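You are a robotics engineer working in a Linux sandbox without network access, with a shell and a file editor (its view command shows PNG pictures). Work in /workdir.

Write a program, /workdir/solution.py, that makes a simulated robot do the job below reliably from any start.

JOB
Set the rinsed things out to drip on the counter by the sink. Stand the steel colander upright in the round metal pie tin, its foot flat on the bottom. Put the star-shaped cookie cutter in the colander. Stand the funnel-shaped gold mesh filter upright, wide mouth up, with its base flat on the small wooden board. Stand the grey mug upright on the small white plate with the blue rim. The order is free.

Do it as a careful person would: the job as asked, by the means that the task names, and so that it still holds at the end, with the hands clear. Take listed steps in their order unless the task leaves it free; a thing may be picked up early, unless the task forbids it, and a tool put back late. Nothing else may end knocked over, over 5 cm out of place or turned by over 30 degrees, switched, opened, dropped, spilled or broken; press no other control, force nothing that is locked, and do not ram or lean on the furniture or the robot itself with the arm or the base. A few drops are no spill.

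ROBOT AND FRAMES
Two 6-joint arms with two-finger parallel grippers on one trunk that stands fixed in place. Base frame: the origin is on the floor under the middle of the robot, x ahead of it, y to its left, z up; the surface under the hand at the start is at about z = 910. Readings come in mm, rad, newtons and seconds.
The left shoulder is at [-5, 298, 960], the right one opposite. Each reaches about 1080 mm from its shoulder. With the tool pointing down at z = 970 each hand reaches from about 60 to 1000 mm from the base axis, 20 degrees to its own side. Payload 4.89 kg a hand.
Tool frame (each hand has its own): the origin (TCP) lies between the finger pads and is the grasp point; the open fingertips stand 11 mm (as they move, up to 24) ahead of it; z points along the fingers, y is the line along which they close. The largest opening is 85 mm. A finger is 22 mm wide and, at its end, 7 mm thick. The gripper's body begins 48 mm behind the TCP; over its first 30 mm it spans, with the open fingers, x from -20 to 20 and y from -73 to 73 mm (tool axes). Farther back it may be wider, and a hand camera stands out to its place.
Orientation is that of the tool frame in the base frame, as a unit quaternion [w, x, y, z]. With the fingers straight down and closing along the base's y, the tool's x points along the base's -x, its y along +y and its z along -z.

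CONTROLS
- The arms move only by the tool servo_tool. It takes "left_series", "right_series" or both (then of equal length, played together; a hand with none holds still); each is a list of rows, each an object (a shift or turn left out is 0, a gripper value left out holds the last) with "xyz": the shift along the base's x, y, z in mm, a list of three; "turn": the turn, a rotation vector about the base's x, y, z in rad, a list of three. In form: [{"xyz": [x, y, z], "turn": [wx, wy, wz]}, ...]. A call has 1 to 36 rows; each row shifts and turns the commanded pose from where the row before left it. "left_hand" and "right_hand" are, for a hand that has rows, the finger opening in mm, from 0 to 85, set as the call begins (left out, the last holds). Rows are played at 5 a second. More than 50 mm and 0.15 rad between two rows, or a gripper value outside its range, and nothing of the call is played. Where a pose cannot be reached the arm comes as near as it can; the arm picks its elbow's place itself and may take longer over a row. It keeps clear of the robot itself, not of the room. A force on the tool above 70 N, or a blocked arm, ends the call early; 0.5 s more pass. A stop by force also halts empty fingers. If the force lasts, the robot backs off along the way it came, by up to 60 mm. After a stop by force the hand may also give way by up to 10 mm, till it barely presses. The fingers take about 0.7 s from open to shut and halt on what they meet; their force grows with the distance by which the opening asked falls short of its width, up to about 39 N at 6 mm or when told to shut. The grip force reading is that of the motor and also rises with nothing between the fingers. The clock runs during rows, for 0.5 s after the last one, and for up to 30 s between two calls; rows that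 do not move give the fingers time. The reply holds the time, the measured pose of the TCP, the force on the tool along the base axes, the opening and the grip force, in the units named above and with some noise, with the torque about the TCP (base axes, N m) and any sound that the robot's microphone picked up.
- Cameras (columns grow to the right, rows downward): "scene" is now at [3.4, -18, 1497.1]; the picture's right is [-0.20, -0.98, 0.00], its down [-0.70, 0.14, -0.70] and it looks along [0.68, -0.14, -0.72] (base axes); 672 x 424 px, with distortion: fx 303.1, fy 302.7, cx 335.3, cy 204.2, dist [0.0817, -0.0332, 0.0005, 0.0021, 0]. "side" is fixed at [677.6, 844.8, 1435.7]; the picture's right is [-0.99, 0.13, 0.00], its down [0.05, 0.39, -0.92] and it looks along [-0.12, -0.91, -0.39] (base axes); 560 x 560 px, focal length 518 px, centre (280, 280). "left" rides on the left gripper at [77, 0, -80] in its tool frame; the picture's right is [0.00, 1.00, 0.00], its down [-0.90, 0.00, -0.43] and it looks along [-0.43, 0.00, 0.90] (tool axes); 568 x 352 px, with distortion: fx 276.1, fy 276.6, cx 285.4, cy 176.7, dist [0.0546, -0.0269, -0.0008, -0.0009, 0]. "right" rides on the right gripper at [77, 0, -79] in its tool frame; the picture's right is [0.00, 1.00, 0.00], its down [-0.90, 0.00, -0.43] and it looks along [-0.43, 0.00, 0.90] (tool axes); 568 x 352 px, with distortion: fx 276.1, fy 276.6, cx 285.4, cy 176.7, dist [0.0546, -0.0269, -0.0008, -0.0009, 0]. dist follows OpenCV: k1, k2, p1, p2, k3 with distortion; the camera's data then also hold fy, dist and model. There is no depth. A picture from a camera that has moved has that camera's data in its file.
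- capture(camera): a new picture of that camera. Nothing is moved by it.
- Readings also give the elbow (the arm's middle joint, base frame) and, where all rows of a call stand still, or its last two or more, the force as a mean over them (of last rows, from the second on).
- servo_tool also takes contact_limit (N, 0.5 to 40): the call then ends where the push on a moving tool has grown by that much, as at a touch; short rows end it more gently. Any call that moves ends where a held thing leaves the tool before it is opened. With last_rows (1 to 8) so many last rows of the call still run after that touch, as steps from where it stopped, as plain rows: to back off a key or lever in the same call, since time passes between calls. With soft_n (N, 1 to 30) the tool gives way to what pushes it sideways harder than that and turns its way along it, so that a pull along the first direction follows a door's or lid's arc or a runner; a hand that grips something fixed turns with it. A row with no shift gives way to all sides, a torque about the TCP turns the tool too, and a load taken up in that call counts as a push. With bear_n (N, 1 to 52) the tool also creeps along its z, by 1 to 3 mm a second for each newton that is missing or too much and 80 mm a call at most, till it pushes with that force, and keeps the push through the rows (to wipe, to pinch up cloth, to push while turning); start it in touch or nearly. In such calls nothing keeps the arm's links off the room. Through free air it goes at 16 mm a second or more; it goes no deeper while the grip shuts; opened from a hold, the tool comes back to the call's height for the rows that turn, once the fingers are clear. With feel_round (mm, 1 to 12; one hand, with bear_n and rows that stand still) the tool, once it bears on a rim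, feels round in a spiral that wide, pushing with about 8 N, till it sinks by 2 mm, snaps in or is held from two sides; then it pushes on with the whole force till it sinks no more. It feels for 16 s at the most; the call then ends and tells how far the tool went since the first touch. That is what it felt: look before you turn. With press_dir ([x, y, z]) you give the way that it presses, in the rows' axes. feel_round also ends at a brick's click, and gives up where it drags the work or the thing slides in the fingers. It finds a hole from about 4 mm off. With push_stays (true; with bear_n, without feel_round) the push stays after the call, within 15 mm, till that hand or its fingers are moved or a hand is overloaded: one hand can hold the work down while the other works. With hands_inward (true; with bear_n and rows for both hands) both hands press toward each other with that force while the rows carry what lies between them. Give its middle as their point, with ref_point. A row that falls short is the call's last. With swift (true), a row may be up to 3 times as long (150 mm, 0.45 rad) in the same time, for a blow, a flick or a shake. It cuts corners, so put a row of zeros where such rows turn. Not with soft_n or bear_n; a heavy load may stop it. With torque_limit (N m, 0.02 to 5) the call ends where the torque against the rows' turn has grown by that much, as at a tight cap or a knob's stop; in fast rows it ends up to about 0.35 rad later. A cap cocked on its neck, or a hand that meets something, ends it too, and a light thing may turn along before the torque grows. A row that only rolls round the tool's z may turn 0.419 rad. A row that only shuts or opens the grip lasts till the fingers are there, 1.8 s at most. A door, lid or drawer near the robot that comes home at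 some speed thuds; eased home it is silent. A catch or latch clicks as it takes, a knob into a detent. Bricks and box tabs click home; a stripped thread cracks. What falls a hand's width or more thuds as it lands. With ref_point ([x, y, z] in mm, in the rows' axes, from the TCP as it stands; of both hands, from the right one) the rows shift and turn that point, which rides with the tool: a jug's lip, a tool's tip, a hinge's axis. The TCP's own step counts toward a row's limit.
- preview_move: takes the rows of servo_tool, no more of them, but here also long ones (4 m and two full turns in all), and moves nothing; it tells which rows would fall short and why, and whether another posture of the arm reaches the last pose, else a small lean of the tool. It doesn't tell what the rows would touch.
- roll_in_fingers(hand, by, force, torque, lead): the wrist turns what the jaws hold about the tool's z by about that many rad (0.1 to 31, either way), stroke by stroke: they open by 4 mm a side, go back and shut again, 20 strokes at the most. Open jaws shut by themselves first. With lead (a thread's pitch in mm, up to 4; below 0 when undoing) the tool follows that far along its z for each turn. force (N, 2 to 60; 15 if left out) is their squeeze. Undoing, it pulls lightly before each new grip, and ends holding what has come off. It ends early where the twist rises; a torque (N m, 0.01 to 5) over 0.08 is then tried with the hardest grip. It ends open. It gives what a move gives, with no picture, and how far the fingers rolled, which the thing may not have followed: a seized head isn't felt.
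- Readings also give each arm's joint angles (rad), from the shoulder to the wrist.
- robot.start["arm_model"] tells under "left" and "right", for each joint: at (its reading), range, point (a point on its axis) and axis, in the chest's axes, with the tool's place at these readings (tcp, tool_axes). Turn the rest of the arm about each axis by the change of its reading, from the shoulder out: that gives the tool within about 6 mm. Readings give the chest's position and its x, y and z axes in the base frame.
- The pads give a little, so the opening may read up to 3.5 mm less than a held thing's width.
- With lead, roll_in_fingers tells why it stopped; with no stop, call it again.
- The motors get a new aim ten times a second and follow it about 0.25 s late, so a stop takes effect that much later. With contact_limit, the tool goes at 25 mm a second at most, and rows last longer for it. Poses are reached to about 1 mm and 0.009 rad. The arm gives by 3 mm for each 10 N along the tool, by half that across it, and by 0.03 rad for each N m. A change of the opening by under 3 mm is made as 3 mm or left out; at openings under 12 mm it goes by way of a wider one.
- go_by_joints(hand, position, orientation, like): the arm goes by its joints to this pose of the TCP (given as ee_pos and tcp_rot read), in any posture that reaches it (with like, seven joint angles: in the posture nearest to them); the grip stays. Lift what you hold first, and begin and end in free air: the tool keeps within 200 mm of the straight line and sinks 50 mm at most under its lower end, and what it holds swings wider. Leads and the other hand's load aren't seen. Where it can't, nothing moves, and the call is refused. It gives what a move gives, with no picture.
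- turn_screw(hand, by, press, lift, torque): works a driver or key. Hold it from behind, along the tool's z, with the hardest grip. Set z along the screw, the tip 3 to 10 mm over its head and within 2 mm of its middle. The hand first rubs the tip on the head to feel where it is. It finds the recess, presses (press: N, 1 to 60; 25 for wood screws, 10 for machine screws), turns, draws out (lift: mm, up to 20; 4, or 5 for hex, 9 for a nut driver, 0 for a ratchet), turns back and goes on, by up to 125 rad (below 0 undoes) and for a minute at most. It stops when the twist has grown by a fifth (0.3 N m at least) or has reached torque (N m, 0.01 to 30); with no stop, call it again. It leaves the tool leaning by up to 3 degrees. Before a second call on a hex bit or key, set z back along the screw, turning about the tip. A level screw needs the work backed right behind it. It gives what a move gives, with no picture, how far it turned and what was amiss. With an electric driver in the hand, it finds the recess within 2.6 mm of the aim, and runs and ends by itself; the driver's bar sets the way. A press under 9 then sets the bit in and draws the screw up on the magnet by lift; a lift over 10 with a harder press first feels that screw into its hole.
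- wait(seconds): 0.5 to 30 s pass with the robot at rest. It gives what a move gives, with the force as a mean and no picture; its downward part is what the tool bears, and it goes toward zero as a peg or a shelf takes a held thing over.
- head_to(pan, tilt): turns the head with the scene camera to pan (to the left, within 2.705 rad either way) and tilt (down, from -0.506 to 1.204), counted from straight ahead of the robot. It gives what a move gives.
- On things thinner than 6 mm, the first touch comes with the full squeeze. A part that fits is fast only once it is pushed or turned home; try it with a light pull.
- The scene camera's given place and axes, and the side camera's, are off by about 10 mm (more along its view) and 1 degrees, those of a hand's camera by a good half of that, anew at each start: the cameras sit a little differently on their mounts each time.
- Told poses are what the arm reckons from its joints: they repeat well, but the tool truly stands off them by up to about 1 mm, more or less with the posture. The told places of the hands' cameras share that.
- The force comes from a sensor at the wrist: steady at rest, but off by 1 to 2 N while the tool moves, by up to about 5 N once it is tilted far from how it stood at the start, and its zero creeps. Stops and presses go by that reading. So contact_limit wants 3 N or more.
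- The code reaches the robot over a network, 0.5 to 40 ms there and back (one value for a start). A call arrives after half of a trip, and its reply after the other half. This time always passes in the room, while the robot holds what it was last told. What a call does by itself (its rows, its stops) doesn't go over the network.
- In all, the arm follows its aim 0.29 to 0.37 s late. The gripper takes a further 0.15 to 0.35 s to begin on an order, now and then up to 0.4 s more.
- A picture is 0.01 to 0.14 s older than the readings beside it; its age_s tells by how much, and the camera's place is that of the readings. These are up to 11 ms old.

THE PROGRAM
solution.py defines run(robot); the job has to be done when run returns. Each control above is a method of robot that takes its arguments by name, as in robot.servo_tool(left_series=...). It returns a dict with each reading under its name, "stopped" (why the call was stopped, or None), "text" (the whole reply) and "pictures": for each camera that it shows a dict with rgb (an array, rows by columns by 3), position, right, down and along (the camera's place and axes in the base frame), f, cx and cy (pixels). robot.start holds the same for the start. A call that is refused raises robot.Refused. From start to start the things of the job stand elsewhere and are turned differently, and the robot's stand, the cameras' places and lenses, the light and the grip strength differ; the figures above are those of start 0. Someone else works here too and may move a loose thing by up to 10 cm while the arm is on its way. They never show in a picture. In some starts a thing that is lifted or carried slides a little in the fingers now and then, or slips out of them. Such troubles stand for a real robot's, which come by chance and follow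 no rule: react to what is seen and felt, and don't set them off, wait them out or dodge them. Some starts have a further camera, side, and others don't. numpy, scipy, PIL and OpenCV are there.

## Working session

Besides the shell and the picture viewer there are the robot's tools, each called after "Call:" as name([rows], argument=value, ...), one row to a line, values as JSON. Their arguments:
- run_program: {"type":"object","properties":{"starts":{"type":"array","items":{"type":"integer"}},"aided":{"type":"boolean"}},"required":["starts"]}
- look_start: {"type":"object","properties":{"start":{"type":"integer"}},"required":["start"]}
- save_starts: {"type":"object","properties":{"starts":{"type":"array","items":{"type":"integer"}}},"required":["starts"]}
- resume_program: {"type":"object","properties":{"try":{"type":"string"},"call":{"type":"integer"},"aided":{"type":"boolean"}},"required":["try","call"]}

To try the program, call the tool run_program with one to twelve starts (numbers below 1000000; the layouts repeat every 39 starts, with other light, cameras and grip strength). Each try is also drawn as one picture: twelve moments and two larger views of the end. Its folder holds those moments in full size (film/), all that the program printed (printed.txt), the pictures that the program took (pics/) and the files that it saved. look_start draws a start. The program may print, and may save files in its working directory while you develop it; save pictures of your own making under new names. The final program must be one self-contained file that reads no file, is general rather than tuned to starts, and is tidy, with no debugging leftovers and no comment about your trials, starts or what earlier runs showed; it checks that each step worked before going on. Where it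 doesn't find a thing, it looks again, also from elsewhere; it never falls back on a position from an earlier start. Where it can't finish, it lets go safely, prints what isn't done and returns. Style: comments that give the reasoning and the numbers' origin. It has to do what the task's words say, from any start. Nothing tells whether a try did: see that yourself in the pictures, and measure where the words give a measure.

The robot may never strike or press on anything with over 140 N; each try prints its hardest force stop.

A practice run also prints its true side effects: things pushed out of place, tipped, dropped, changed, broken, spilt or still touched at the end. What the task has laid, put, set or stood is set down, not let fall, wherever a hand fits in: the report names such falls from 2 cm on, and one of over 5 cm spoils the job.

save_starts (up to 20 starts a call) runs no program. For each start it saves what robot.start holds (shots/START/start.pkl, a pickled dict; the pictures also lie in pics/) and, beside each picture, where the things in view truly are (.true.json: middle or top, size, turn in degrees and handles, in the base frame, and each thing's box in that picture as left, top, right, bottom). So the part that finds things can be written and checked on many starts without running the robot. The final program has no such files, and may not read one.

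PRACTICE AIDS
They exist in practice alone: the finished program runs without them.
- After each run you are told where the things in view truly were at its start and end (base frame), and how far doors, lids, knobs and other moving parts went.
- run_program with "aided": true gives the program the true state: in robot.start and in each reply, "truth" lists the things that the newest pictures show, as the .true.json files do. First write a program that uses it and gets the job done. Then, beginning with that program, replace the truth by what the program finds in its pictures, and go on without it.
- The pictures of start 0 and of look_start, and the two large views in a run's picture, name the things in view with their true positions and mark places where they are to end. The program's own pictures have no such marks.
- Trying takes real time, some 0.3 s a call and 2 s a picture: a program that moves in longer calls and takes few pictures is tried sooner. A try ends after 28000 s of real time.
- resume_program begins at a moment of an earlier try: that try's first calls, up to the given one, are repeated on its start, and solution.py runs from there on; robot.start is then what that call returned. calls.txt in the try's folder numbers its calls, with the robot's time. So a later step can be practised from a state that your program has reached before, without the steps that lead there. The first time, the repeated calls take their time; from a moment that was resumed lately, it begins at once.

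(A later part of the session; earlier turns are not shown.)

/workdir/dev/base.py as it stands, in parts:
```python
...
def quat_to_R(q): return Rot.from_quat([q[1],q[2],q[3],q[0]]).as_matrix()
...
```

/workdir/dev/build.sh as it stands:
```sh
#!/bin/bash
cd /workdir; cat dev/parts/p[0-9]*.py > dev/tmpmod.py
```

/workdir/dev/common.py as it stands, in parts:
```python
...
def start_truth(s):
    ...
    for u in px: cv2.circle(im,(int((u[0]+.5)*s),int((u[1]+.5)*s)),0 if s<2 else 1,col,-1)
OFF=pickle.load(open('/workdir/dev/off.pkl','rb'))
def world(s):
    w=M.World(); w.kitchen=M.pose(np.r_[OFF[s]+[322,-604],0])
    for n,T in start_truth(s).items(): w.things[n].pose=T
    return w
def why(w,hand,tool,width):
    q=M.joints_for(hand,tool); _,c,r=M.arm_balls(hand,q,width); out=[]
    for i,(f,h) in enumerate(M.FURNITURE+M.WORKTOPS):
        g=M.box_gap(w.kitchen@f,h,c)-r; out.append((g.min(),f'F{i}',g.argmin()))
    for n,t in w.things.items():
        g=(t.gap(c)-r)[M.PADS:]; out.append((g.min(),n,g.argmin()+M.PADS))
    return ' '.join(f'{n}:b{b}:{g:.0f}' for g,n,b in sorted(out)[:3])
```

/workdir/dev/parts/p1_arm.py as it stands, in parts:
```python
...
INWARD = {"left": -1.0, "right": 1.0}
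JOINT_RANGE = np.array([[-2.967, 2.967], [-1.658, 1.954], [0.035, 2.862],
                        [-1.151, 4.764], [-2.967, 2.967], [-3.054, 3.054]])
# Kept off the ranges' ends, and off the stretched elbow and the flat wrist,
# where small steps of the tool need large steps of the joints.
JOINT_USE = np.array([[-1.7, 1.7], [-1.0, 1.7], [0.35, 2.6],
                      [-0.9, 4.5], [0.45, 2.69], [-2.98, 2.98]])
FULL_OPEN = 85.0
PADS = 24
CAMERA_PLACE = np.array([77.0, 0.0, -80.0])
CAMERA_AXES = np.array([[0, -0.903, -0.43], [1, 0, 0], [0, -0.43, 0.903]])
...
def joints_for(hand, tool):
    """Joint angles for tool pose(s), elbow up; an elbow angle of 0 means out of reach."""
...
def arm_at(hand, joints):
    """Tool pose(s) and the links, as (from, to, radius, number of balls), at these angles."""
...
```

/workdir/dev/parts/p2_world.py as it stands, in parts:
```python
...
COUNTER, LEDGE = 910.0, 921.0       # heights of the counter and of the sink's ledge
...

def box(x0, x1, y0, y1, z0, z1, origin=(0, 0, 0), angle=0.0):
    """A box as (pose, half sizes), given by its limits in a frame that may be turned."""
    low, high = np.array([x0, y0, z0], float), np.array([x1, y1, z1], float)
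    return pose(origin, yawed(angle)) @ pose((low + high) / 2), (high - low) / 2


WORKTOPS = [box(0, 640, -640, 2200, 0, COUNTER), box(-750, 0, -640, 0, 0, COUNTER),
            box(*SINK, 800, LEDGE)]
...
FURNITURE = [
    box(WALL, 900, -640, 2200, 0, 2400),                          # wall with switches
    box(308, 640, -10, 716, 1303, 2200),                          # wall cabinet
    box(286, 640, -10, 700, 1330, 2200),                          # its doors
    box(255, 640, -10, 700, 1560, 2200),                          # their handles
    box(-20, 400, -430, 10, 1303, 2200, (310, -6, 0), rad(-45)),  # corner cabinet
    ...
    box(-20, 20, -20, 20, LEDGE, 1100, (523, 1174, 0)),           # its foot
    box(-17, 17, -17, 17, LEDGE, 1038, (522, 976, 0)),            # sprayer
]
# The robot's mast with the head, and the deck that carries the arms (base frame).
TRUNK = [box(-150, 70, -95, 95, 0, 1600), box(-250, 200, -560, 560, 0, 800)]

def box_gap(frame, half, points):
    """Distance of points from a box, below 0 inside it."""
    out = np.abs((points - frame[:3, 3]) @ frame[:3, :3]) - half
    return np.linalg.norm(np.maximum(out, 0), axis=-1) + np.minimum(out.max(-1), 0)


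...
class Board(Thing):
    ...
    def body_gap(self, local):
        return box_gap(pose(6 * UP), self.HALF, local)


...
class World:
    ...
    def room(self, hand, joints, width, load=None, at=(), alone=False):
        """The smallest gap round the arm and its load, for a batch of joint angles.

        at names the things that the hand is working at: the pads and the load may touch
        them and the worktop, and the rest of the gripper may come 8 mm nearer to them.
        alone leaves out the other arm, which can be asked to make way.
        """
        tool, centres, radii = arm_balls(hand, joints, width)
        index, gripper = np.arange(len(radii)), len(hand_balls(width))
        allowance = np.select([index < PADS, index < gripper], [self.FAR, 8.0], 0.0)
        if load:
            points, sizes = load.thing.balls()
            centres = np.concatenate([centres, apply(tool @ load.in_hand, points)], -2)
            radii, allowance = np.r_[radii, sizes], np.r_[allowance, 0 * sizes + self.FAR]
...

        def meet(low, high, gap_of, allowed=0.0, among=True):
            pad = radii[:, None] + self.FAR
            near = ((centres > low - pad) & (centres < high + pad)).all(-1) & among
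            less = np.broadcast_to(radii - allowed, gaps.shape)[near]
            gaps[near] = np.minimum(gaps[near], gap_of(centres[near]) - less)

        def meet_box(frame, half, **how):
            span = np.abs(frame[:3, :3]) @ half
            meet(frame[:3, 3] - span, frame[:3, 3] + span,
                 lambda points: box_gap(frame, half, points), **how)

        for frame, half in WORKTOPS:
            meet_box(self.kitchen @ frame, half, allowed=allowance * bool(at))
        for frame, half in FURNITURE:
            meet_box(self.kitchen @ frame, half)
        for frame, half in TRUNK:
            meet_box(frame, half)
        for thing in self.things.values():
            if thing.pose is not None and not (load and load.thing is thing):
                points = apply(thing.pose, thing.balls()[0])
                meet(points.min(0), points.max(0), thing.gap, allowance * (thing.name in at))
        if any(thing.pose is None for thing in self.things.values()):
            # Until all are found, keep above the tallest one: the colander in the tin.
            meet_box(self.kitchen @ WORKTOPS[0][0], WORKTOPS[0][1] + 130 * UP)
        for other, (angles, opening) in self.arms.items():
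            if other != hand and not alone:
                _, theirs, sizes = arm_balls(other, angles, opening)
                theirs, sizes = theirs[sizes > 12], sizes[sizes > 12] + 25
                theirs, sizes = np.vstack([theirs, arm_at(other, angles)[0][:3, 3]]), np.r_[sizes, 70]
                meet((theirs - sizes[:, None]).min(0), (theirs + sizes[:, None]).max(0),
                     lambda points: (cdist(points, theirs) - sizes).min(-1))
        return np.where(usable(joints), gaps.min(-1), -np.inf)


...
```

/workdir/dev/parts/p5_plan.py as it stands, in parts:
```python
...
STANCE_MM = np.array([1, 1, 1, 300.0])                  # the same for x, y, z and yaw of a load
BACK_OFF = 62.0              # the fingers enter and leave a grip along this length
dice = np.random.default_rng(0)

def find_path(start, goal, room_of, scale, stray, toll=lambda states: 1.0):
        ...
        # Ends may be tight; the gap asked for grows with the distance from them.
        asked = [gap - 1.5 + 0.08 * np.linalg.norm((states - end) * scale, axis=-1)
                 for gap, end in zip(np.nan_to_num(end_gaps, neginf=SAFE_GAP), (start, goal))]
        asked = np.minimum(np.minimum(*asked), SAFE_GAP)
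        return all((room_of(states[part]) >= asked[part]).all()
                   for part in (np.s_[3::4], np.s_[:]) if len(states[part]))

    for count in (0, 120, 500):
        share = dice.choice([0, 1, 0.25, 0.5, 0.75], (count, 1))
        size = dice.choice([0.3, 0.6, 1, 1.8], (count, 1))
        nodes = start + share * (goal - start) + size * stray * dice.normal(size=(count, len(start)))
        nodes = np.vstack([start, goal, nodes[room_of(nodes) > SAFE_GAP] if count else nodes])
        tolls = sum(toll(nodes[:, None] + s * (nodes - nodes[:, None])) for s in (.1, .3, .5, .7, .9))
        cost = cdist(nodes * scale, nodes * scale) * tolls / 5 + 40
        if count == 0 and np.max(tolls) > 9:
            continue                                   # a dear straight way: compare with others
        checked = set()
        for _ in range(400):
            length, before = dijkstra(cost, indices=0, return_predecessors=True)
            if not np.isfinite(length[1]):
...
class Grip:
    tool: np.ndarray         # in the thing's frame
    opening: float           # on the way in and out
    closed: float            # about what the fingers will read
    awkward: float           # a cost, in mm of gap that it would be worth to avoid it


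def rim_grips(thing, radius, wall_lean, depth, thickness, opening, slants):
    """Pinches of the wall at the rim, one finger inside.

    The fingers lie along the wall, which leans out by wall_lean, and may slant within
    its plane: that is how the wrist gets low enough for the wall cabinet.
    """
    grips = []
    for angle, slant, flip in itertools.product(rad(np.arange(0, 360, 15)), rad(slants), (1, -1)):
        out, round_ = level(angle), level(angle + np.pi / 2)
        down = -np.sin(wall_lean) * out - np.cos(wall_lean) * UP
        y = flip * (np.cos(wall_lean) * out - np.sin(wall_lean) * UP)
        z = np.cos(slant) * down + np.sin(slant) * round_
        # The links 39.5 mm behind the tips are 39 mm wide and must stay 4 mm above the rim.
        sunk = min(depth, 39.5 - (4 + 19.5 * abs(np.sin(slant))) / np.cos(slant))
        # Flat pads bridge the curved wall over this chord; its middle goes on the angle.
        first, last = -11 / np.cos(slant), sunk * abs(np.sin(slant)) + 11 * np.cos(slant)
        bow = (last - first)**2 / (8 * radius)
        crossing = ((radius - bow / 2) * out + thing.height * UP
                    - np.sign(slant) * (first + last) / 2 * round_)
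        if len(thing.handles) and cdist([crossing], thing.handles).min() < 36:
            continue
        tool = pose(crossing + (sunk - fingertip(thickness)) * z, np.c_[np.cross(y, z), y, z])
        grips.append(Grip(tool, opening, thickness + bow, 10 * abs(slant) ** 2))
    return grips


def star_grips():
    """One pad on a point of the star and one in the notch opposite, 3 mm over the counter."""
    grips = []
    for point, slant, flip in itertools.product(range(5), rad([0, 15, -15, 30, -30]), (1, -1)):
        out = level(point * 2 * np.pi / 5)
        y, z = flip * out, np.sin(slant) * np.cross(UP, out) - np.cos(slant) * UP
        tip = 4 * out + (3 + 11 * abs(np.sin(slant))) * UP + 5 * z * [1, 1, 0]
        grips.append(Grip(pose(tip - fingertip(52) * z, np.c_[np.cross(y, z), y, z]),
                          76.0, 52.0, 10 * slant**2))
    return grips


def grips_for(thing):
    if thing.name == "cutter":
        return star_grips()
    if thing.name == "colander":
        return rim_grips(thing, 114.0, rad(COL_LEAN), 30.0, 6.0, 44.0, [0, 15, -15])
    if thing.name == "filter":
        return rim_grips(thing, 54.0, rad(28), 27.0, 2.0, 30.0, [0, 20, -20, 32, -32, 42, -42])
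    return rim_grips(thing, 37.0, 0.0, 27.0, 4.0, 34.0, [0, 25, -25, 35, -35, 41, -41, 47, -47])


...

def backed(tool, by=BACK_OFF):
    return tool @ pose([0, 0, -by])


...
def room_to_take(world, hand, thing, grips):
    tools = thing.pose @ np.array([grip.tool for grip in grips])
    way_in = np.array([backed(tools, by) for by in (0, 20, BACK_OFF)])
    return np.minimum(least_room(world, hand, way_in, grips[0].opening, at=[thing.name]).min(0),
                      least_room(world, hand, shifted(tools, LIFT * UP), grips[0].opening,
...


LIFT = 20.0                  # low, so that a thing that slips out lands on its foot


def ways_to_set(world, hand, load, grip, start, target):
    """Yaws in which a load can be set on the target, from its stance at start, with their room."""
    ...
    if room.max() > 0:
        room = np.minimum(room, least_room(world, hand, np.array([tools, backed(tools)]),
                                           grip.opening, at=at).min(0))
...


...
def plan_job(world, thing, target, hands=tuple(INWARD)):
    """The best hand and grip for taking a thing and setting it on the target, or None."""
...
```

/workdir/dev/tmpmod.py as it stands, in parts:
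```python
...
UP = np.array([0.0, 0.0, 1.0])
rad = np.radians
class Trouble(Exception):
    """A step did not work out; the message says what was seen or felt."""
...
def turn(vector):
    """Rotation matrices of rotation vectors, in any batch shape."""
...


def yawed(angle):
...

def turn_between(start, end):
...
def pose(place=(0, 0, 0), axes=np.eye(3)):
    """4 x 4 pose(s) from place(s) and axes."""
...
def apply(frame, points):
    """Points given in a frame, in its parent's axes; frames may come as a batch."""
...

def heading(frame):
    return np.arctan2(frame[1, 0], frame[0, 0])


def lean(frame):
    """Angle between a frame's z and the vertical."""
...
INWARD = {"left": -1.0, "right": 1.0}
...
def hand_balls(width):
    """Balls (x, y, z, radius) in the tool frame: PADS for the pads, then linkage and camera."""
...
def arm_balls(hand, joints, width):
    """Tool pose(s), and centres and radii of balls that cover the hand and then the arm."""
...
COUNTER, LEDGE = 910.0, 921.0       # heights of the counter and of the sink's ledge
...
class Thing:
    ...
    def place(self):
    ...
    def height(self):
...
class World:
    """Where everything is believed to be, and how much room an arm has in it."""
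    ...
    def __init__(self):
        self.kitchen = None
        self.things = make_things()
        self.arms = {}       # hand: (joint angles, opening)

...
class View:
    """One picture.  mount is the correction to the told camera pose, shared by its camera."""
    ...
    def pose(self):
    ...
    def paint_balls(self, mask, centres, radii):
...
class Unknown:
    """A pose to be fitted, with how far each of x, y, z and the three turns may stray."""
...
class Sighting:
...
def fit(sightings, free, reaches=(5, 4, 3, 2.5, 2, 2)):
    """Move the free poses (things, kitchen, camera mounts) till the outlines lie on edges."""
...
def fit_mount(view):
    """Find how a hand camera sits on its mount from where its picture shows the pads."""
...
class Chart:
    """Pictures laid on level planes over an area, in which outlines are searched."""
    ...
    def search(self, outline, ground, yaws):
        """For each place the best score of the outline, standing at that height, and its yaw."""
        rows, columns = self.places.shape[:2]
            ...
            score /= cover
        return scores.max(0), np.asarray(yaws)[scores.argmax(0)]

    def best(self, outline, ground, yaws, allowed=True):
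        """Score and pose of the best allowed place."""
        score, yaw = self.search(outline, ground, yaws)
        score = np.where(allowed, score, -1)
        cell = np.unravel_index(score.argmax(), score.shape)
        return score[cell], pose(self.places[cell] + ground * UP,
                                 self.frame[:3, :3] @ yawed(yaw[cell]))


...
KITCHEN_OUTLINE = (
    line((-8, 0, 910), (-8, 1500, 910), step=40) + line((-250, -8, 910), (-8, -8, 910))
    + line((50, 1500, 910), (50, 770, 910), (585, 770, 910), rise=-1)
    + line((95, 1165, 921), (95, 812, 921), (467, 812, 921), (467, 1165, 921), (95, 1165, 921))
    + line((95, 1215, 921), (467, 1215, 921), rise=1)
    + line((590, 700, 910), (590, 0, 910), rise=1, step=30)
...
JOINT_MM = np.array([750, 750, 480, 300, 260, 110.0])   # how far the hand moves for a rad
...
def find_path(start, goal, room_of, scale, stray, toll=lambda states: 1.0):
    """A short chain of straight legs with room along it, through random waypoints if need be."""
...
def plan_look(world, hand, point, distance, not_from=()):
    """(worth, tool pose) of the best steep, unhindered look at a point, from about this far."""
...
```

```bash
cd /workdir; python - <<'EOF'
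import pickle, numpy as np
O=pickle.load(open('dev/off.pkl','rb')); O[17]=np.array([100.,-200.]); pickle.dump(O,open('dev/off.pkl','wb'))
def sub(p,a,b,n=1):
    s=open(p).read(); assert s.count(a)>=1,(p,a); open(p,'w').write(s.replace(a,b))
p='dev/parts/p1_arm.py'
sub(p,'''JOINT_RANGE = np.array([[-2.967, 2.967], [-1.658, 1.954], [0.035, 2.862],
                        [-1.151, 4.764], [-2.967, 2.967], [-3.054, 3.054]])
# Kept off the ranges' ends, and off the stretched elbow and the flat wrist,
# where small steps of the tool need large steps of the joints.
''','''# The joints are kept off the ends of their ranges, and off the stretched elbow and
# the flat wrist, where small steps of the tool need large steps of the joints.
''')
sub(p,'''FULL_OPEN = 85.0
PADS = 24
''','''# An idle arm waits folded before its own shoulder, fingers down, 200 mm over the counter.
PARKED = np.array([-0.75, -0.45, 2.15, 1.7, 1.571, 0.0])
FULL_OPEN = 85.0
PADS = 24                    # so many of the hand's balls cover the pads
''')
p='dev/parts/p2_world.py'
sub(p,'''def box(x0, x1, y0, y1, z0, z1, origin=(0, 0, 0), angle=0.0):
    """A box as (pose, half sizes), given by its limits in a frame that may be turned."""
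    low, high = np.array([x0, y0, z0], float), np.array([x1, y1, z1], float)
    return pose(origin, yawed(angle)) @ pose((low + high) / 2), (high - low) / 2
''','''def box(x0, x1, y0, y1, z0, z1, origin=(0, 0, 0), angle=0.0, rounded=0.0):
    """(pose, half sizes, edge radius) of a box with these limits in a frame that may be turned."""
    low, high = np.array([x0, y0, z0], float), np.array([x1, y1, z1], float)
    return pose(origin, yawed(angle)) @ pose((low + high) / 2), (high - low) / 2, rounded
''')
sub(p,'''    box(-17, 17, -17, 17, LEDGE, 1038, (522, 976, 0)),            # sprayer
''','''    box(-17, 17, -17, 17, 900, 1040, (522, 976, 0), rounded=16),  # sprayer
''')
sub(p,'''def box_gap(frame, half, points):
    """Distance of points from a box, below 0 inside it."""
    out = np.abs((points - frame[:3, 3]) @ frame[:3, :3]) - half
    return np.linalg.norm(np.maximum(out, 0), axis=-1) + np.minimum(out.max(-1), 0)
''','''def box_gap(frame, half, rounded, points):
    """Distance of points from a box, below 0 inside it."""
    out = np.abs((points - frame[:3, 3]) @ frame[:3, :3]) - half + rounded
    return np.linalg.norm(np.maximum(out, 0), axis=-1) + np.minimum(out.max(-1), 0) - rounded
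''')
sub(p,"box_gap(pose(6 * UP), self.HALF, local)","box_gap(pose(6 * UP), self.HALF, 0, local)")
sub(p,'''        def meet_box(frame, half, **how):''','''        def meet_box(frame, half, rounded=0.0, **how):''')
sub(p,"lambda points: box_gap(frame, half, points)","lambda points: box_gap(frame, half, rounded, points)")
sub(p,'''        for frame, half in WORKTOPS:
            meet_box(self.kitchen @ frame, half, allowed=allowance * bool(at))
        for frame, half in FURNITURE:
            meet_box(self.kitchen @ frame, half)
        for frame, half in TRUNK:
            meet_box(frame, half)
''','''        for frame, *size in WORKTOPS:
            meet_box(self.kitchen @ frame, *size, allowed=allowance * bool(at))
        for frame, *size in FURNITURE:
            meet_box(self.kitchen @ frame, *size)
        for part in TRUNK:
            meet_box(*part)
''')
sub(p,'''            if other != hand and not alone:
                _, theirs''','''            if other != hand:
                angles = PARKED if alone else angles
                _, theirs''')
sub(p,"alone leaves out the other arm, which can be asked to make way.","alone takes the other arm as parked, which it will be when this one moves.")
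sub(p,"def meet(low, high, gap_of, allowed=0.0, among=True):","def meet(low, high, gap_of, allowed=0.0):")
sub(p,".all(-1) & among",".all(-1)")
sub('dev/common.py',"for i,(f,h) in enumerate(M.FURNITURE+M.WORKTOPS):\n        g=M.box_gap(w.kitchen@f,h,c)","for i,(f,h,rd) in enumerate(M.FURNITURE+M.WORKTOPS):\n        g=M.box_gap(w.kitchen@f,h,rd,c)")
sub('dev/common.py',"    for n,T in start_truth(s).items(): w.things[n].pose=T\n","    for n,T in start_truth(s).items(): w.things[n].pose=T\n    w.arms={h:(M.PARKED,85.) for h in M.INWARD}\n    w.kitchen=M.pose(np.r_[OFF[s]+[322,-604],0])\n")
EOF
bash dev/build.sh; cat > dev/t_dbg.py <<'EOF'
from common import *
for q in ([-0.75,-0.45,2.15,1.7,1.571,0],[-0.4,-0.55,2.15,1.6,1.571,0],[-0.2,-0.65,2.15,1.5,1.571,0],[-0.5,-0.65,2.1,1.45,1.571,0]):
  q=np.array(q)
  for h in M.INWARD:
    T,l=M.arm_at(h,q); print(h,T[:3,3],T[:3,2],T[:3,0],'elbow',l[2][0],'cuff',l[2][1],[round(float(world(s).room(h,q[None],85.)[0])) for s in (0,9,7,28,17)])
for s in (0,9,7,28,17,32):
  st=pickle.load(open(f'shots/{s}/start.pkl','rb'))
  w=world(s)
  for h in M.INWARD: w.arms[h]=(M.joints_for(h,M.pose(st[h+'_ee_pos'],quat_to_R(st[h+'_tcp_rot']))),85.)
  print(s,[(st[h+'_ee_pos'],round(float(w.room(h,w.arms[h][0][None],85.)[0])),why(w,h,M.arm_at(h,w.arms[h][0])[0],85.)) for h in M.INWARD])
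EOF
python dev/t_dbg.py
```

```text
left [ 373.6  529.1 1050.2] [-0.  0. -1.] [-0.7 -0.7 -0. ] elbow [ -75.3  294.  1342.7] cuff [ 209.2  559.  1292.2] [6, 6, 6, 6, 6]
right [ 373.6 -529.1 1050.2] [-0. -0. -1.] [-0.7  0.7 -0. ] elbow [ -75.3 -294.  1342.7] cuff [ 209.2 -559.  1292.2] [6, 6, 6, 6, 6]
left [ 360.6  401.6 1068.9] [-0.  0. -1.] [-0.9 -0.4 -0. ] elbow [-144.6  333.5 1322.3] cuff [ 216.3  486.1 1310.9] [15, 15, 15, 15, 15]
right [ 360.6 -401.6 1068.9] [-0. -0. -1.] [-0.9  0.4 -0. ] elbow [-144.6 -333.5 1322.3] cuff [ 216.3 -486.1 1310.9] [15, 15, 15, 15, 15]
left [ 315.8  335.2 1084.1] [-0.  0. -1.] [-1.  -0.2 -0. ] elbow [-192.1  368.9 1298.3] cuff [ 191.1  446.6 1326.1] [41, 41, 41, 41, 41]
right [ 315.8 -335.2 1084.1] [-0. -0. -1.] [-1.   0.2 -0. ] elbow [-192.1 -368.9 1298.3] cuff [ 191.1 -446.6 1326.1] [41, 41, 41, 41, 41]
left [ 327.8  413.6 1103.6] [-0.  0. -1.] [-0.9 -0.5  0. ] elbow [-165.7  296.7 1298.3] cuff [ 175.8  483.3 1345.6] [-15, -15, -15, -15, -15]
right [ 327.8 -413.6 1103.6] [-0. -0. -1.] [-0.9  0.5  0. ] elbow [-165.7 -296.7 1298.3] cuff [ 175.8 -483.3 1345.6] [-15, -15, -15, -15, -15]
0 [([374.6, 101.4, 1253.1], 60, 'F3:b79:152 F2:b79:179 F1:b79:201'), ([388.6, -270.4, 1308.9], 60, 'F3:b79:134 F2:b79:165 F1:b79:187')]
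9 [([385.8, 44.3, 1266.6], 60, 'F3:b79:89 F2:b79:118 F1:b79:140'), ([370.5, -296.0, 1354.5], 60, 'F3:b79:102 F2:b79:133 pie tin:b54:139')]
7 [([386.9, -23.1, 1277.6], 60, 'F11:b12:284 F3:b79:286 F14:b54:291'), ([433.3, -482.9, 1275.1], 55, 'F3:b79:91 F2:b80:121 F14:b54:137')]
28 [([387.7, -6.7, 1293.6], 60, 'F14:b0:379 F16:b0:382 F11:b84:429'), ([339.8, -446.2, 1281.2], 6, 'F14:b54:277 colander:b24:287 F16:b54:326')]
17 [([387.3, -26.2, 1225.7], 60, 'colander:b24:228 F3:b79:252 F2:b79:275'), ([367.7, -423.7, 1316.7], 35, 'F14:b54:243 F3:b79:255 colander:b54:258')]
32 [([383.4, 60.5, 1225.2], 60, 'F3:b79:103 F2:b79:120 F1:b79:142'), ([415.3, -376.3, 1295.0], 58, 'F3:b79:58 F2:b79:89 F1:b79:111')]
```

```bash
cd /workdir; python - <<'EOF'
def sub(p,a,b):
    s=open(p).read(); assert s.count(a)>=1,(p,a); open(p,'w').write(s.replace(a,b))
sub('dev/parts/p1_arm.py','[-0.75, -0.45, 2.15, 1.7, 1.571, 0.0]','[-0.25, -0.68, 2.07, 1.39, 1.571, 0.0]')
p='dev/parts/p5_plan.py'
sub(p,'''BACK_OFF = 62.0              # the fingers enter and leave a grip along this length
''','''LIFT = 20.0                  # things are carried low, so that one that slips out lands on its foot
''')
sub(p,'''

LIFT = 20.0                  # low, so that a thing that slips out lands on its foot
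''','')
sub(p,'''        share = dice.choice([0, 1, 0.25, 0.5, 0.75], (count, 1))
        size = dice.choice([0.3, 0.6, 1, 1.8], (count, 1))
        nodes = start + share * (goal - start) + size * stray * dice.normal(size=(count, len(start)))
''','''        # Waypoints lie round the straight way; some keep a coordinate of either end.
        shape = count, len(start)
        share = dice.choice([0, 1, 0.25, 0.5, 0.75], (count, 1))
        size = dice.choice([0.3, 0.6, 1, 1.8], (count, 1))
        nodes = start + share * (goal - start) + size * stray * dice.normal(size=shape)
        nodes = np.choose(dice.choice(3, shape, p=[0.6, 0.2, 0.2]), [nodes, start, goal])
''')
sub(p,'''    awkward: float           # a cost, in mm of gap that it would be worth to avoid it
''','''    way_in: float            # the fingers come and go along their own axis, this far
    awkward: float           # a cost, in mm of gap that it would be worth to avoid it
''')
sub(p,"rad(np.arange(0, 360, 15)), rad(slants), (1, -1)):","rad(np.arange(0, 360, 12)), rad(slants), (1, -1)):")
sub(p,"grips.append(Grip(tool, opening, thickness + bow, 10 * abs(slant) ** 2))","""way_in = sunk + 11 * abs(np.tan(slant)) + 20
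        grips.append(Grip(tool, opening, thickness + bow, way_in, 10 * slant**2))""")
sub(p,"76.0, 52.0, 10 * slant**2))","76.0, 52.0, 50.0, 10 * slant**2))")
sub(p,'''def backed(tool, by=BACK_OFF):
    return tool @ pose([0, 0, -by])
''','''def backed(tool, by):
    return tool @ pose(-np.multiply.outer(by, UP))
''')
sub(p,'''    way_in = np.array([backed(tools, by) for by in (0, 20, BACK_OFF)])
''','''    lengths = np.array([grip.way_in for grip in grips])
    way_in = np.array([backed(tools, share * lengths) for share in (0, 0.4, 1)])
''')
sub(p,"np.array([tools, backed(tools)]),","np.array([tools, backed(tools, grip.way_in)]),")
sub(p,"[0, 25, -25, 35, -35, 41, -41, 47, -47])","[0, 25, -25, 35, -35, 41, -41, 47, -47, 52, -52])")
EOF
bash dev/build.sh; cat > dev/t_plan.py <<'EOF'
from common import *
JOBS={'cutter':'colander','colander':'pie tin','filter':'board','mug':'plate'}
if __name__=='__main__':
  for s in eval(sys.argv[1]):
    if s==3: continue
    w=world(s); out=[]; t0=time.time()
    for a,b in JOBS.items():
            p=M.plan_job(w,w.things[a],w.things[b])
            if p is None: out.append(f'{a[:3]} NONE'); continue
            T=w.things[a].pose@p.grip.tool
            out.append(f"{a[:3]} {p.hand[0]} r{p.room:.0f} w{p.worth:.0f} t{180-np.degrees(M.lean(T)):.0f}")
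    print(s,' | '.join(out),'%.0fs'%(time.time()-t0),flush=True)
EOF
python dev/t_plan.py "range(39)"
```

```text
0 cut r r8 w30 t30 | col r r29 w50 t24 | fil r r26 w50 t28 | mug l r14 w29 t52 2s
1 cut r r24 w47 t15 | col r r29 w50 t24 | fil r r24 w46 t42 | mug l r16 w33 t35 1s
2 cut r r24 w48 t15 | col r r29 w50 t24 | fil r r24 w46 t42 | mug l r16 w34 t35 2s
4 cut r r24 w48 t15 | col r r29 w50 t24 | fil r r24 w46 t42 | mug r r15 w33 t47 2s
5 cut r r8 w30 t30 | col r r29 w50 t24 | fil r r26 w50 t28 | mug l r15 w32 t47 1s
6 cut r r24 w45 t15 | col r r29 w50 t24 | fil r r25 w49 t34 | mug l r15 w33 t47 1s
7 cut r r8 w30 t30 | col r r29 w50 t24 | fil r r25 w49 t34 | mug r r16 w34 t35 1s
8 cut r r8 w29 t30 | col r r29 w49 t24 | fil r r26 w50 t28 | mug l r15 w33 t41 2s
9 cut r r8 w30 t30 | col r r29 w49 t24 | fil r r26 w50 t28 | mug l r15 w33 t47 2s
10 cut r r11 w32 t15 | col r r29 w50 t24 | fil r r25 w48 t34 | mug l r14 w33 t41 1s
11 cut r r8 w30 t30 | col r r29 w50 t24 | fil r r24 w45 t42 | mug l r15 w33 t41 1s
12 cut r r24 w48 t15 | col r r29 w50 t24 | fil r r26 w49 t28 | mug l r15 w35 t41 1s
13 cut r r8 w30 t30 | col r r29 w50 t24 | fil r r24 w46 t42 | mug r r15 w33 t47 2s
14 cut r r24 w48 t15 | col r r29 w50 t24 | fil r r25 w49 t34 | mug r r15 w33 t41 2s
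15 cut r r8 w30 t30 | col r r29 w49 t24 | fil r r24 w45 t42 | mug l r15 w32 t47 3s
16 cut r r24 w45 t15 | col r r29 w50 t24 | fil r r25 w49 t34 | mug l r15 w35 t41 1s
17 cut r r24 w48 t15 | col r r29 w50 t24 | fil r r24 w47 t34 | mug r r15 w31 t47 1s
18 cut r r8 w29 t30 | col r r29 w50 t24 | fil r r24 w46 t42 | mug l r15 w33 t41 2s
19 cut r r24 w48 t15 | col r r29 w49 t28 | fil r r24 w46 t42 | mug l r15 w33 t47 2s
20 cut r r24 w48 t15 | col r r29 w50 t24 | fil r r26 w50 t28 | mug r r15 w32 t41 2s
21 cut r r24 w45 t15 | col r r29 w50 t24 | fil r r25 w49 t34 | mug l r15 w33 t47 1s
22 cut r r8 w30 t30 | col r r29 w49 t24 | fil r r26 w50 t28 | mug l r15 w33 t47 2s
23 cut r r24 w48 t15 | col r r27 w50 t24 | fil r r25 w49 t34 | mug r r14 w31 t52 2s
24 cut r r8 w30 t30 | col r r29 w50 t24 | fil r r25 w49 t34 | mug l r16 w34 t35 2s
25 cut r r24 w45 t15 | col r r29 w50 t24 | fil r r24 w48 t34 | mug l r15 w31 t47 2s
26 cut r r24 w46 t15 | col r r29 w49 t24 | fil r r25 w49 t34 | mug l r15 w34 t41 2s
27 cut r r8 w30 t30 | col r r29 w50 t24 | fil r r24 w46 t42 | mug l r15 w30 t47 1s
28 cut r r24 w48 t15 | col r r29 w50 t24 | fil r r26 w50 t28 | mug r r16 w35 t35 1s
29 cut r r24 w48 t15 | col r r29 w50 t24 | fil r r26 w50 t28 | mug l r16 w33 t35 2s
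30 cut r r8 w30 t30 | col r r29 w50 t24 | fil r r26 w50 t28 | mug l r15 w33 t47 2s
31 cut r r24 w48 t15 | col r r29 w50 t24 | fil r r25 w49 t34 | mug l r15 w32 t41 2s
32 cut r r24 w48 t15 | col r r29 w50 t24 | fil r r26 w50 t28 | mug r r15 w32 t47 2s
33 cut r r24 w48 t15 | col r r29 w50 t24 | fil r r25 w49 t34 | mug l r15 w33 t47 2s
34 cut r r12 w32 t15 | col r r29 w50 t24 | fil r r25 w50 t28 | mug l r15 w33 t41 2s
35 cut r r24 w48 t15 | col r r29 w50 t24 | fil r r26 w50 t28 | mug r r14 w31 t52 2s
36 cut r r24 w48 t15 | col r r29 w50 t24 | fil r r25 w48 t34 | mug l r15 w35 t41 2s
37 cut r r24 w48 t15 | col r r29 w50 t24 | fil r r24 w46 t42 | mug l r16 w37 t35 2s
38 cut r r24 w48 t15 | col r r29 w50 t24 | fil r r24 w45 t42 | mug l r16 w37 t35 3s
```

```bash
cd /workdir; cat > dev/parts/p6_rig.py <<'EOF'
# ---------------------------------------------------------------- moving

# Paces in mm and rad a row, of which there are five a second (the limit is 50 and 0.15).
BRISK, STEADY, SLOW, CREEP = (42.0, 0.13), (20.0, 0.08), (8.0, 0.04), (1.5, 0.02)
TOUCH = 4.0                  # N; the reading of a moving tool is off by up to 2


class Rig:
    """The robot, driven by the poses of its tools.  One arm is out at a time."""

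    def __init__(self, robot, world):
        self.robot, self.world = robot, world
        self.note(robot.start)

    def note(self, reply):
        self.reply = reply
        self.world.arms = {hand: (joints_for(hand, self.tool(hand)), self.width(hand))
                           for hand in INWARD}

    def tool(self, hand):
        axes = Rotation.from_quat(np.roll(self.reply[hand + "_tcp_rot"], -1)).as_matrix()
        return pose(self.reply[hand + "_ee_pos"], axes)

    def width(self, hand):
        return float(np.clip(self.reply[hand + "_width"], 0, FULL_OPEN))

    def picture(self, camera):
        self.note(self.robot.capture(camera=camera))
        return self.reply["pictures"][camera]

    def play(self, hand, tools, **options):
        """One row for each tool pose; returns why the call stopped early, or None."""
        rows = [{"xyz": (b[:3, 3] - a[:3, 3]).tolist(),
                 "turn": turn_between(a[:3, :3], b[:3, :3]).tolist()}
                for a, b in zip([self.tool(hand), *tools], tools)]
        self.note(self.robot.servo_tool(**{hand + "_series": rows}, **options))
        return self.reply["stopped"]

    def open_to(self, hand, width):
        self.play(hand, [self.tool(hand)], **{hand + "_hand": float(width)})

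    def follow(self, hand, tool_at, pace, **options):
        """Go along tool_at(0 to 1), easing in and out; returns why it stopped early, or None."""
        probe = tool_at(np.linspace(0, 1, 13))
        need = max((np.array(apart(a, b)) / pace).max() for a, b in zip(probe, probe[1:]))
        count = int(np.ceil(12 * need)) + 2
        steps = np.minimum(np.minimum(np.arange(count) + 1, count - np.arange(count)), 3)
        tools = tool_at(np.cumsum(steps) / steps.sum())
        for part in np.array_split(tools, (count + 35) // 36):
            if self.play(hand, part, **options):
                return self.reply["stopped"]
            # A row out of reach is not reported as a stop.
            shift, twist = apart(self.tool(hand), part[-1])
            if shift > 6 or twist > 0.05:
                raise Trouble(f"the {hand} hand fell {shift:.0f} mm and {twist:.2f} rad short")
        return None

    def glide(self, hand, goal, pace=SLOW, **options):
        """Go straight to a tool pose; returns why it stopped early, or None."""
        start = self.tool(hand)
        shift, twist = goal[:3, 3] - start[:3, 3], turn_between(start[:3, :3], goal[:3, :3])
        return self.follow(hand, lambda share: pose(start[:3, 3] + np.outer(share, shift),
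                                                    turn(np.outer(share, twist)) @ start[:3, :3]),
                           pace, **options)

    def travel(self, hand, path, tool_of, pace, **options):
        """Go along the legs of a planned path."""
        for a, b in zip(path, path[1:]):
            stopped = self.follow(hand, lambda share: tool_of(a + np.outer(share, b - a)),
                                  pace, **options)
            if stopped:
                raise Trouble(f"the {hand} arm was stopped on its way: {stopped}")

    def swing(self, hand, goal, width=FULL_OPEN):
        """Take an empty hand to these joint angles by a clear way."""
        start = self.world.arms[hand][0]
        if np.abs((goal - start) * JOINT_MM).max() < 3 and abs(self.width(hand) - width) < 3:
            return
        # The fingers keep their opening till the last leg, where they have most room to change.
        path = find_path(start, goal, lambda joints: np.minimum(
            *(self.world.room(hand, joints, w) for w in (self.width(hand), width))),
            JOINT_MM, np.array([0.15, 0.25, 0.3, 0.4, 0.3, 0.6]))
        self.travel(hand, path, lambda joints: arm_at(hand, joints)[0], BRISK,
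                    **{hand + "_hand": float(width)})

    def go(self, hand, tool, width=FULL_OPEN):
        """Take an empty hand to a tool pose, once the other one is out of the way."""
        for other in INWARD.keys() - {hand}:
            self.swing(other, PARKED)
        self.swing(hand, joints_for(hand, tool), width)


EOF
python - <<'EOF'
def sub(p,a,b):
    s=open(p).read(); assert s.count(a)>=1,(p,a); open(p,'w').write(s.replace(a,b))
sub('/workdir/dev/parts/p0_head.py','''def heading(frame):''','''def apart(a, b):
    """The distance and the angle between two poses."""
    return np.linalg.norm(a[:3, 3] - b[:3, 3]), np.linalg.norm(turn_between(a[:3, :3], b[:3, :3]))


def heading(frame):''')
sub('/workdir/dev/parts/p4_find.py','''        """For each place the best score of the outline, standing at that height, and its yaw."""''','''        """For each yaw and place the score of the outline, standing at that height."""''')
sub('/workdir/dev/parts/p4_find.py','''        return scores.max(0), np.asarray(yaws)[scores.argmax(0)]

    def best(self, outline, ground, yaws, allowed=True):
        """Score and pose of the best allowed place."""
        score, yaw = self.search(outline, ground, yaws)
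        score = np.where(allowed, score, -1)
        cell = np.unravel_index(score.argmax(), score.shape)
        return score[cell], pose(self.places[cell] + ground * UP,
                                 self.frame[:3, :3] @ yawed(yaw[cell]))
''','''        return scores

    def best(self, scores, ground, yaws):
        """The highest of these scores and its pose."""
        turned, *cell = np.unravel_index(scores.argmax(), scores.shape)
        return scores.max(), pose(self.places[tuple(cell)] + ground * UP,
                                  self.frame[:3, :3] @ yawed(yaws[turned]))
''')
EOF
cat > dev/parts/p7_eyes.py <<'EOF'
# ---------------------------------------------------------------- looking

# Spots (kitchen frame) whose pictures, from 300 mm, cover the counter and the sink's ledge.
SURVEY = [(520, 860), (470, 540), (170, 600), (170, 200), (440, 170)]


class Eyes:
    """Keeps the world's poses up to date from the hand cameras."""

    def __init__(self, rig, world):
        self.rig, self.world = rig, world
        self.mounts = {hand: Unknown(np.eye(4), (3, 3, 7, .011, .011, .011)) for hand in INWARD}
        self.pads = []       # sightings of the pads, which tie each camera to its fingers

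    def snap(self, hand):
        """A new picture, with the robot's own parts masked out."""
        view = View(self.rig.picture(hand), self.mounts[hand],
                    self.rig.tool(hand), self.rig.width(hand))
        view.hand = hand
        self.block(view)
        return view

    def block(self, view):
        fingers = hand_balls(view.width)
        fingers = fingers[fingers[:, 0] < 40]
        view.paint_balls(view.blocked, apply(view.tool, fingers[:, :3]), fingers[:, 3])
        for other in INWARD.keys() - {view.hand}:
            view.paint_balls(view.blocked, *arm_balls(other, *self.world.arms[other])[1:])
        view.blocked = cv2.dilate(view.blocked, np.ones((9, 9)))

    def find_kitchen(self):
        """Place the kitchen before any arm moves, since the wall cabinet hangs at hand height."""
        views = [self.snap(hand) for hand in INWARD]
        for view in views:
            fit_mount(view)
            view.blocked[:] = 0
            self.block(view)
        yaws, total = rad(np.arange(-10, 11, 2)), 0
        for view in views + [View(self.rig.picture("scene"), Unknown(np.eye(4)))]:
            chart = Chart([view], lambda v, height: v.blocked, np.eye(4), (0, 1200, -1500, 1200), 5.0)
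            # The cameras disagree by up to 15 mm.
            total = total + ndimage.maximum_filter(chart.search(KITCHEN_OUTLINE, 0, yaws), (1, 7, 7))
        score, found = chart.best(ndimage.gaussian_filter(total, (0.7, 1.5, 1.5)), 0, yaws)
        kitchen = Unknown(found, (15, 15, 0, 0, 0, .03))
        fit([Sighting(view, kitchen, KITCHEN_OUTLINE, view.blocked) for view in views], [kitchen],
            (16, 12, 10, 8, 6, 5, 5))
        self.world.kitchen = kitchen.pose
        return views

    def look_at(self, point, distance, hands=tuple(INWARD), not_from=()):
        options = {hand: plan_look(self.world, hand, point, distance, not_from) for hand in hands}
        hand = max(options, key=lambda hand: options[hand][0])
        if not np.isfinite(options[hand][0]):
            raise Trouble("no hand can get a view")
        self.rig.go(hand, options[hand][1])
        return self.snap(hand)

    def survey(self):
        spots = apply(self.world.kitchen, np.array([(x, y, COUNTER + 30) for x, y in SURVEY]))
        return [self.look_at(spot, 300) for spot in spots]


EOF
cat > dev/rec.py <<'EOF'


# ======== development only
import pickle, time
class Rec:
    def __init__(s,r): s.r=r; s.start=r.start; s.Refused=r.Refused; s.shots=[]; s.log=[]; s.truth={}; s.see(r.start)
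    def see(s,o):
        for t in (o.get('truth') or []): s.truth[t['name']]=t
    def __getattr__(s,n):
        f=getattr(s.r,n)
        def g(**k):
            o=f(**k); s.last=o; s.see(o)
            s.log.append((n,{a:b for a,b in k.items()},{a:b for a,b in o.items() if a not in('pictures',)}))
            if n=='capture':
                p=dict(o['pictures'][k['camera']]); p['cam']=k['camera']; p['reply']={a:b for a,b in o.items() if a!='pictures'}; p['call']=len(s.log); s.shots.append(p)
            return o
        return g
    def save(s): pickle.dump((s.shots,s.log),open('rec.pkl','wb'))
EOF
cat > dev/x3.py <<'EOF'
def run(robot):
    r=Rec(robot)
    try:
        w=World(); rig=Rig(r,w); e=Eyes(rig,w); t=time.time()
        e.find_kitchen(); print('kitchen',np.round(w.kitchen[:2,3]-[322,-604]),round(np.degrees(heading(w.kitchen)),1))
        V=e.survey(); print([(v.hand[0],round(np.degrees(np.pi-lean(v.pose)))) for v in V],rig.reply['t'],round(time.time()-t))
    finally: r.save()
EOF
bash dev/build.sh; cat dev/tmpmod.py dev/rec.py dev/x3.py > solution.py
cat > dev/fake.py <<'EOF'
from common import *
class Fake:
    """kinematic stand-in: start pictures only"""
    class Refused(Exception): pass
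    def __init__(s,n):
        s.start=pickle.load(open(f'/workdir/shots/{n}/start.pkl','rb')); s.st=dict(s.start); s.rows=0; s.calls=0; s.w=world(n); s.minroom=99
    def capture(s,camera): return dict(s.st)
    def servo_tool(s,**k):
        from scipy.spatial.transform import Rotation as R
        s.st=dict(s.st); s.st['stopped']=None; s.calls+=1
        for h in M.INWARD:
            if h+'_hand' in k: s.st[h+'_width']=k[h+'_hand']
            for r in k.get(h+'_series',[]):
                assert np.linalg.norm(r['xyz'])<=50 and np.linalg.norm(r['turn'])<=.15,r
                s.st[h+'_ee_pos']=np.array(s.st[h+'_ee_pos'])+r['xyz']; s.rows+=1
                s.st[h+'_tcp_rot']=np.roll((R.from_rotvec(r['turn'])*R.from_quat(np.roll(s.st[h+'_tcp_rot'],-1))).as_quat(),1)
                s.w.arms={g:(M.joints_for(g,M.pose(s.st[g+'_ee_pos'],quat_to_R(s.st[g+'_tcp_rot']))),85.) for g in M.INWARD}
                s.minroom=min(s.minroom,s.w.room(h,s.w.arms[h][0][None],85.)[0])
        return s.st
if __name__=='__main__':
  for n in eval(sys.argv[1]):
    if n==3: continue
    r=Fake(n); w=M.World(); rig=M.Rig(r,w); e=M.Eyes(rig,w); t=time.time(); e.find_kitchen(); t1=time.time()-t
    try: V=e.survey()
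    except M.Trouble as x: print(n,x); continue
    print(n,w.kitchen[:2,3]-[322,-604]-OFF[n],round(np.degrees(M.heading(w.kitchen)),1),[(v.hand[0],round(np.degrees(np.pi-M.lean(v.tool)))) for v in V],r.calls,r.rows,'room %.0f'%r.minroom,'%.1f %.1f'%(t1,time.time()-t))
EOF
python dev/fake.py "range(0,39,2)"
```

```text
0 [ 8.9 -6.7] 0.4 [('l', 30), ('l', 45), ('l', 15), ('r', 15), ('r', 45)] 9 100 room 8 2.5 3.6
2 [12.   2.4] 1.0 [('l', 30), ('l', 45), ('l', 15), ('r', 15), ('r', 45)] 8 98 room 18 2.5 3.8
4 [ 5.9 -3.5] 0.4 [('l', 30), ('l', 45), ('l', 15), ('r', 15), ('r', 45)] 8 96 room 15 2.6 3.7
6 [15.6 -0.1] 0.8 [('l', 30), ('l', 45), ('l', 15), ('r', 15), ('r', 45)] 10 102 room 17 2.6 3.8
8 [ 1.8 -9.8] 0.1 [('l', 30), ('l', 45), ('l', 15), ('r', 15), ('r', 45)] 9 105 room 4 2.5 3.8
10 [ 9.3 -4.4] 0.3 [('l', 30), ('l', 45), ('l', 15), ('r', 15), ('r', 45)] 9 106 room 18 2.5 3.9
12 [-3.6  1. ] -0.1 [('l', 30), ('l', 45), ('l', 15), ('r', 15), ('r', 45)] 9 99 room 12 2.5 3.8
14 [ 1.5 -9.5] 0.3 [('l', 30), ('l', 45), ('l', 15), ('r', 15), ('r', 45)] 8 104 room 10 2.6 3.7
16 [12.7 -4. ] 1.0 [('l', 30), ('l', 45), ('l', 15), ('r', 15), ('r', 45)] 8 100 room 12 2.4 3.6
18 [13.9 -3.8] 0.3 [('l', 30), ('l', 45), ('l', 15), ('r', 15), ('r', 45)] 8 98 room 14 2.4 3.5
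20 [ 1.5 -5.2] 0.5 [('l', 30), ('l', 45), ('l', 15), ('r', 15), ('r', 45)] 8 102 room 16 2.4 3.5
22 [13.8 -3.8] 0.9 [('l', 30), ('l', 45), ('l', 15), ('r', 15), ('r', 45)] 9 97 room 11 2.4 3.6
24 [11.4 -2.5] 0.1 [('l', 30), ('l', 45), ('l', 15), ('r', 15), ('r', 45)] 9 102 room 7 2.5 3.7
26 [ 3.2 -5.4] 0.2 [('l', 30), ('l', 45), ('l', 15), ('r', 15), ('r', 45)] 9 101 room 16 2.5 3.7
28 [ 13.5 -10.1] 0.9 [('r', 45), ('r', 45), ('r', 15), ('r', 15), ('r', 45)] 7 78 room 11 2.5 3.3
30 [13.4 -1.7] 0.8 [('l', 30), ('l', 45), ('l', 15), ('r', 15), ('r', 45)] 8 100 room 17 2.5 3.7
32 [3.8 0.1] 0.5 [('l', 30), ('l', 45), ('l', 15), ('r', 15), ('r', 45)] 9 103 room 16 2.5 3.8
34 [18.3 -5.9] 1.2 [('l', 30), ('l', 45), ('l', 15), ('r', 15), ('r', 45)] 11 127 room 9 2.5 5.1
36 [ 6.7 -1.4] 0.4 [('l', 30), ('l', 45), ('l', 15), ('r', 15), ('r', 45)] 9 98 room 11 2.4 3.6
38 [ 8.4 -1.4] 0.8 [('l', 30), ('l', 45), ('l', 15), ('r', 15), ('r', 45)] 9 106 room 18 2.6 3.9
```

```bash
cd /workdir; python - <<'EOF'
def sub(p,a,b):
    s=open(p).read(); assert s.count(a)>=1,(p,a); open(p,'w').write(s.replace(a,b))
p='/workdir/dev/parts/p2_world.py'
sub(p,'''        self.kitchen = None
''','''        self.kitchen = None
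        self.doubt = 15.0    # how far the furniture may be off, till it has been seen from near
''')
sub(p,'''            meet_box(self.kitchen @ frame, *size)
        for part''','''            meet_box(self.kitchen @ frame, *size, allowed=-self.doubt)
        for part''')
sub('dev/common.py',"    w.arms={h:","    w.doubt=0; w.arms={h:")
EOF
bash dev/build.sh; cat dev/tmpmod.py dev/rec.py dev/x3.py > solution.py; python dev/fake.py "[0,8,24,28,34,9,7,17]"
```

```text
0 [ 8.9 -6.7] 0.4 [('l', 30), ('l', 45), ('l', 15), ('r', 15), ('r', 45)] 10 114 room 20 2.5 3.8
8 [ 1.8 -9.8] 0.1 [('l', 30), ('l', 45), ('l', 15), ('r', 15), ('r', 45)] 10 104 room 19 2.6 3.9
24 [11.4 -2.5] 0.1 [('l', 30), ('l', 45), ('l', 15), ('r', 15), ('r', 45)] 9 100 room 16 2.4 3.8
28 [ 13.5 -10.1] 0.9 [('r', 45), ('r', 45), ('r', 15), ('r', 15), ('r', 45)] 7 79 room 10 2.5 3.4
34 [18.3 -5.9] 1.2 [('l', 30), ('l', 45), ('l', 15), ('r', 15), ('r', 45)] 9 105 room 27 2.5 3.7
9 [ 5.7 -3.2] 0.1 [('l', 30), ('l', 45), ('l', 15), ('r', 15), ('r', 45)] 9 102 room 26 2.4 3.8
7 [-8.7 -1.1] -0.4 [('l', 45), ('r', 45), ('r', 15), ('r', 15), ('r', 45)] 10 136 room 11 2.4 3.8
17 [ 7.9 -3.2] 0.1 [('l', 30), ('l', 45), ('l', 15), ('r', 15), ('r', 45)] 11 174 room 20 2.3 3.8
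```

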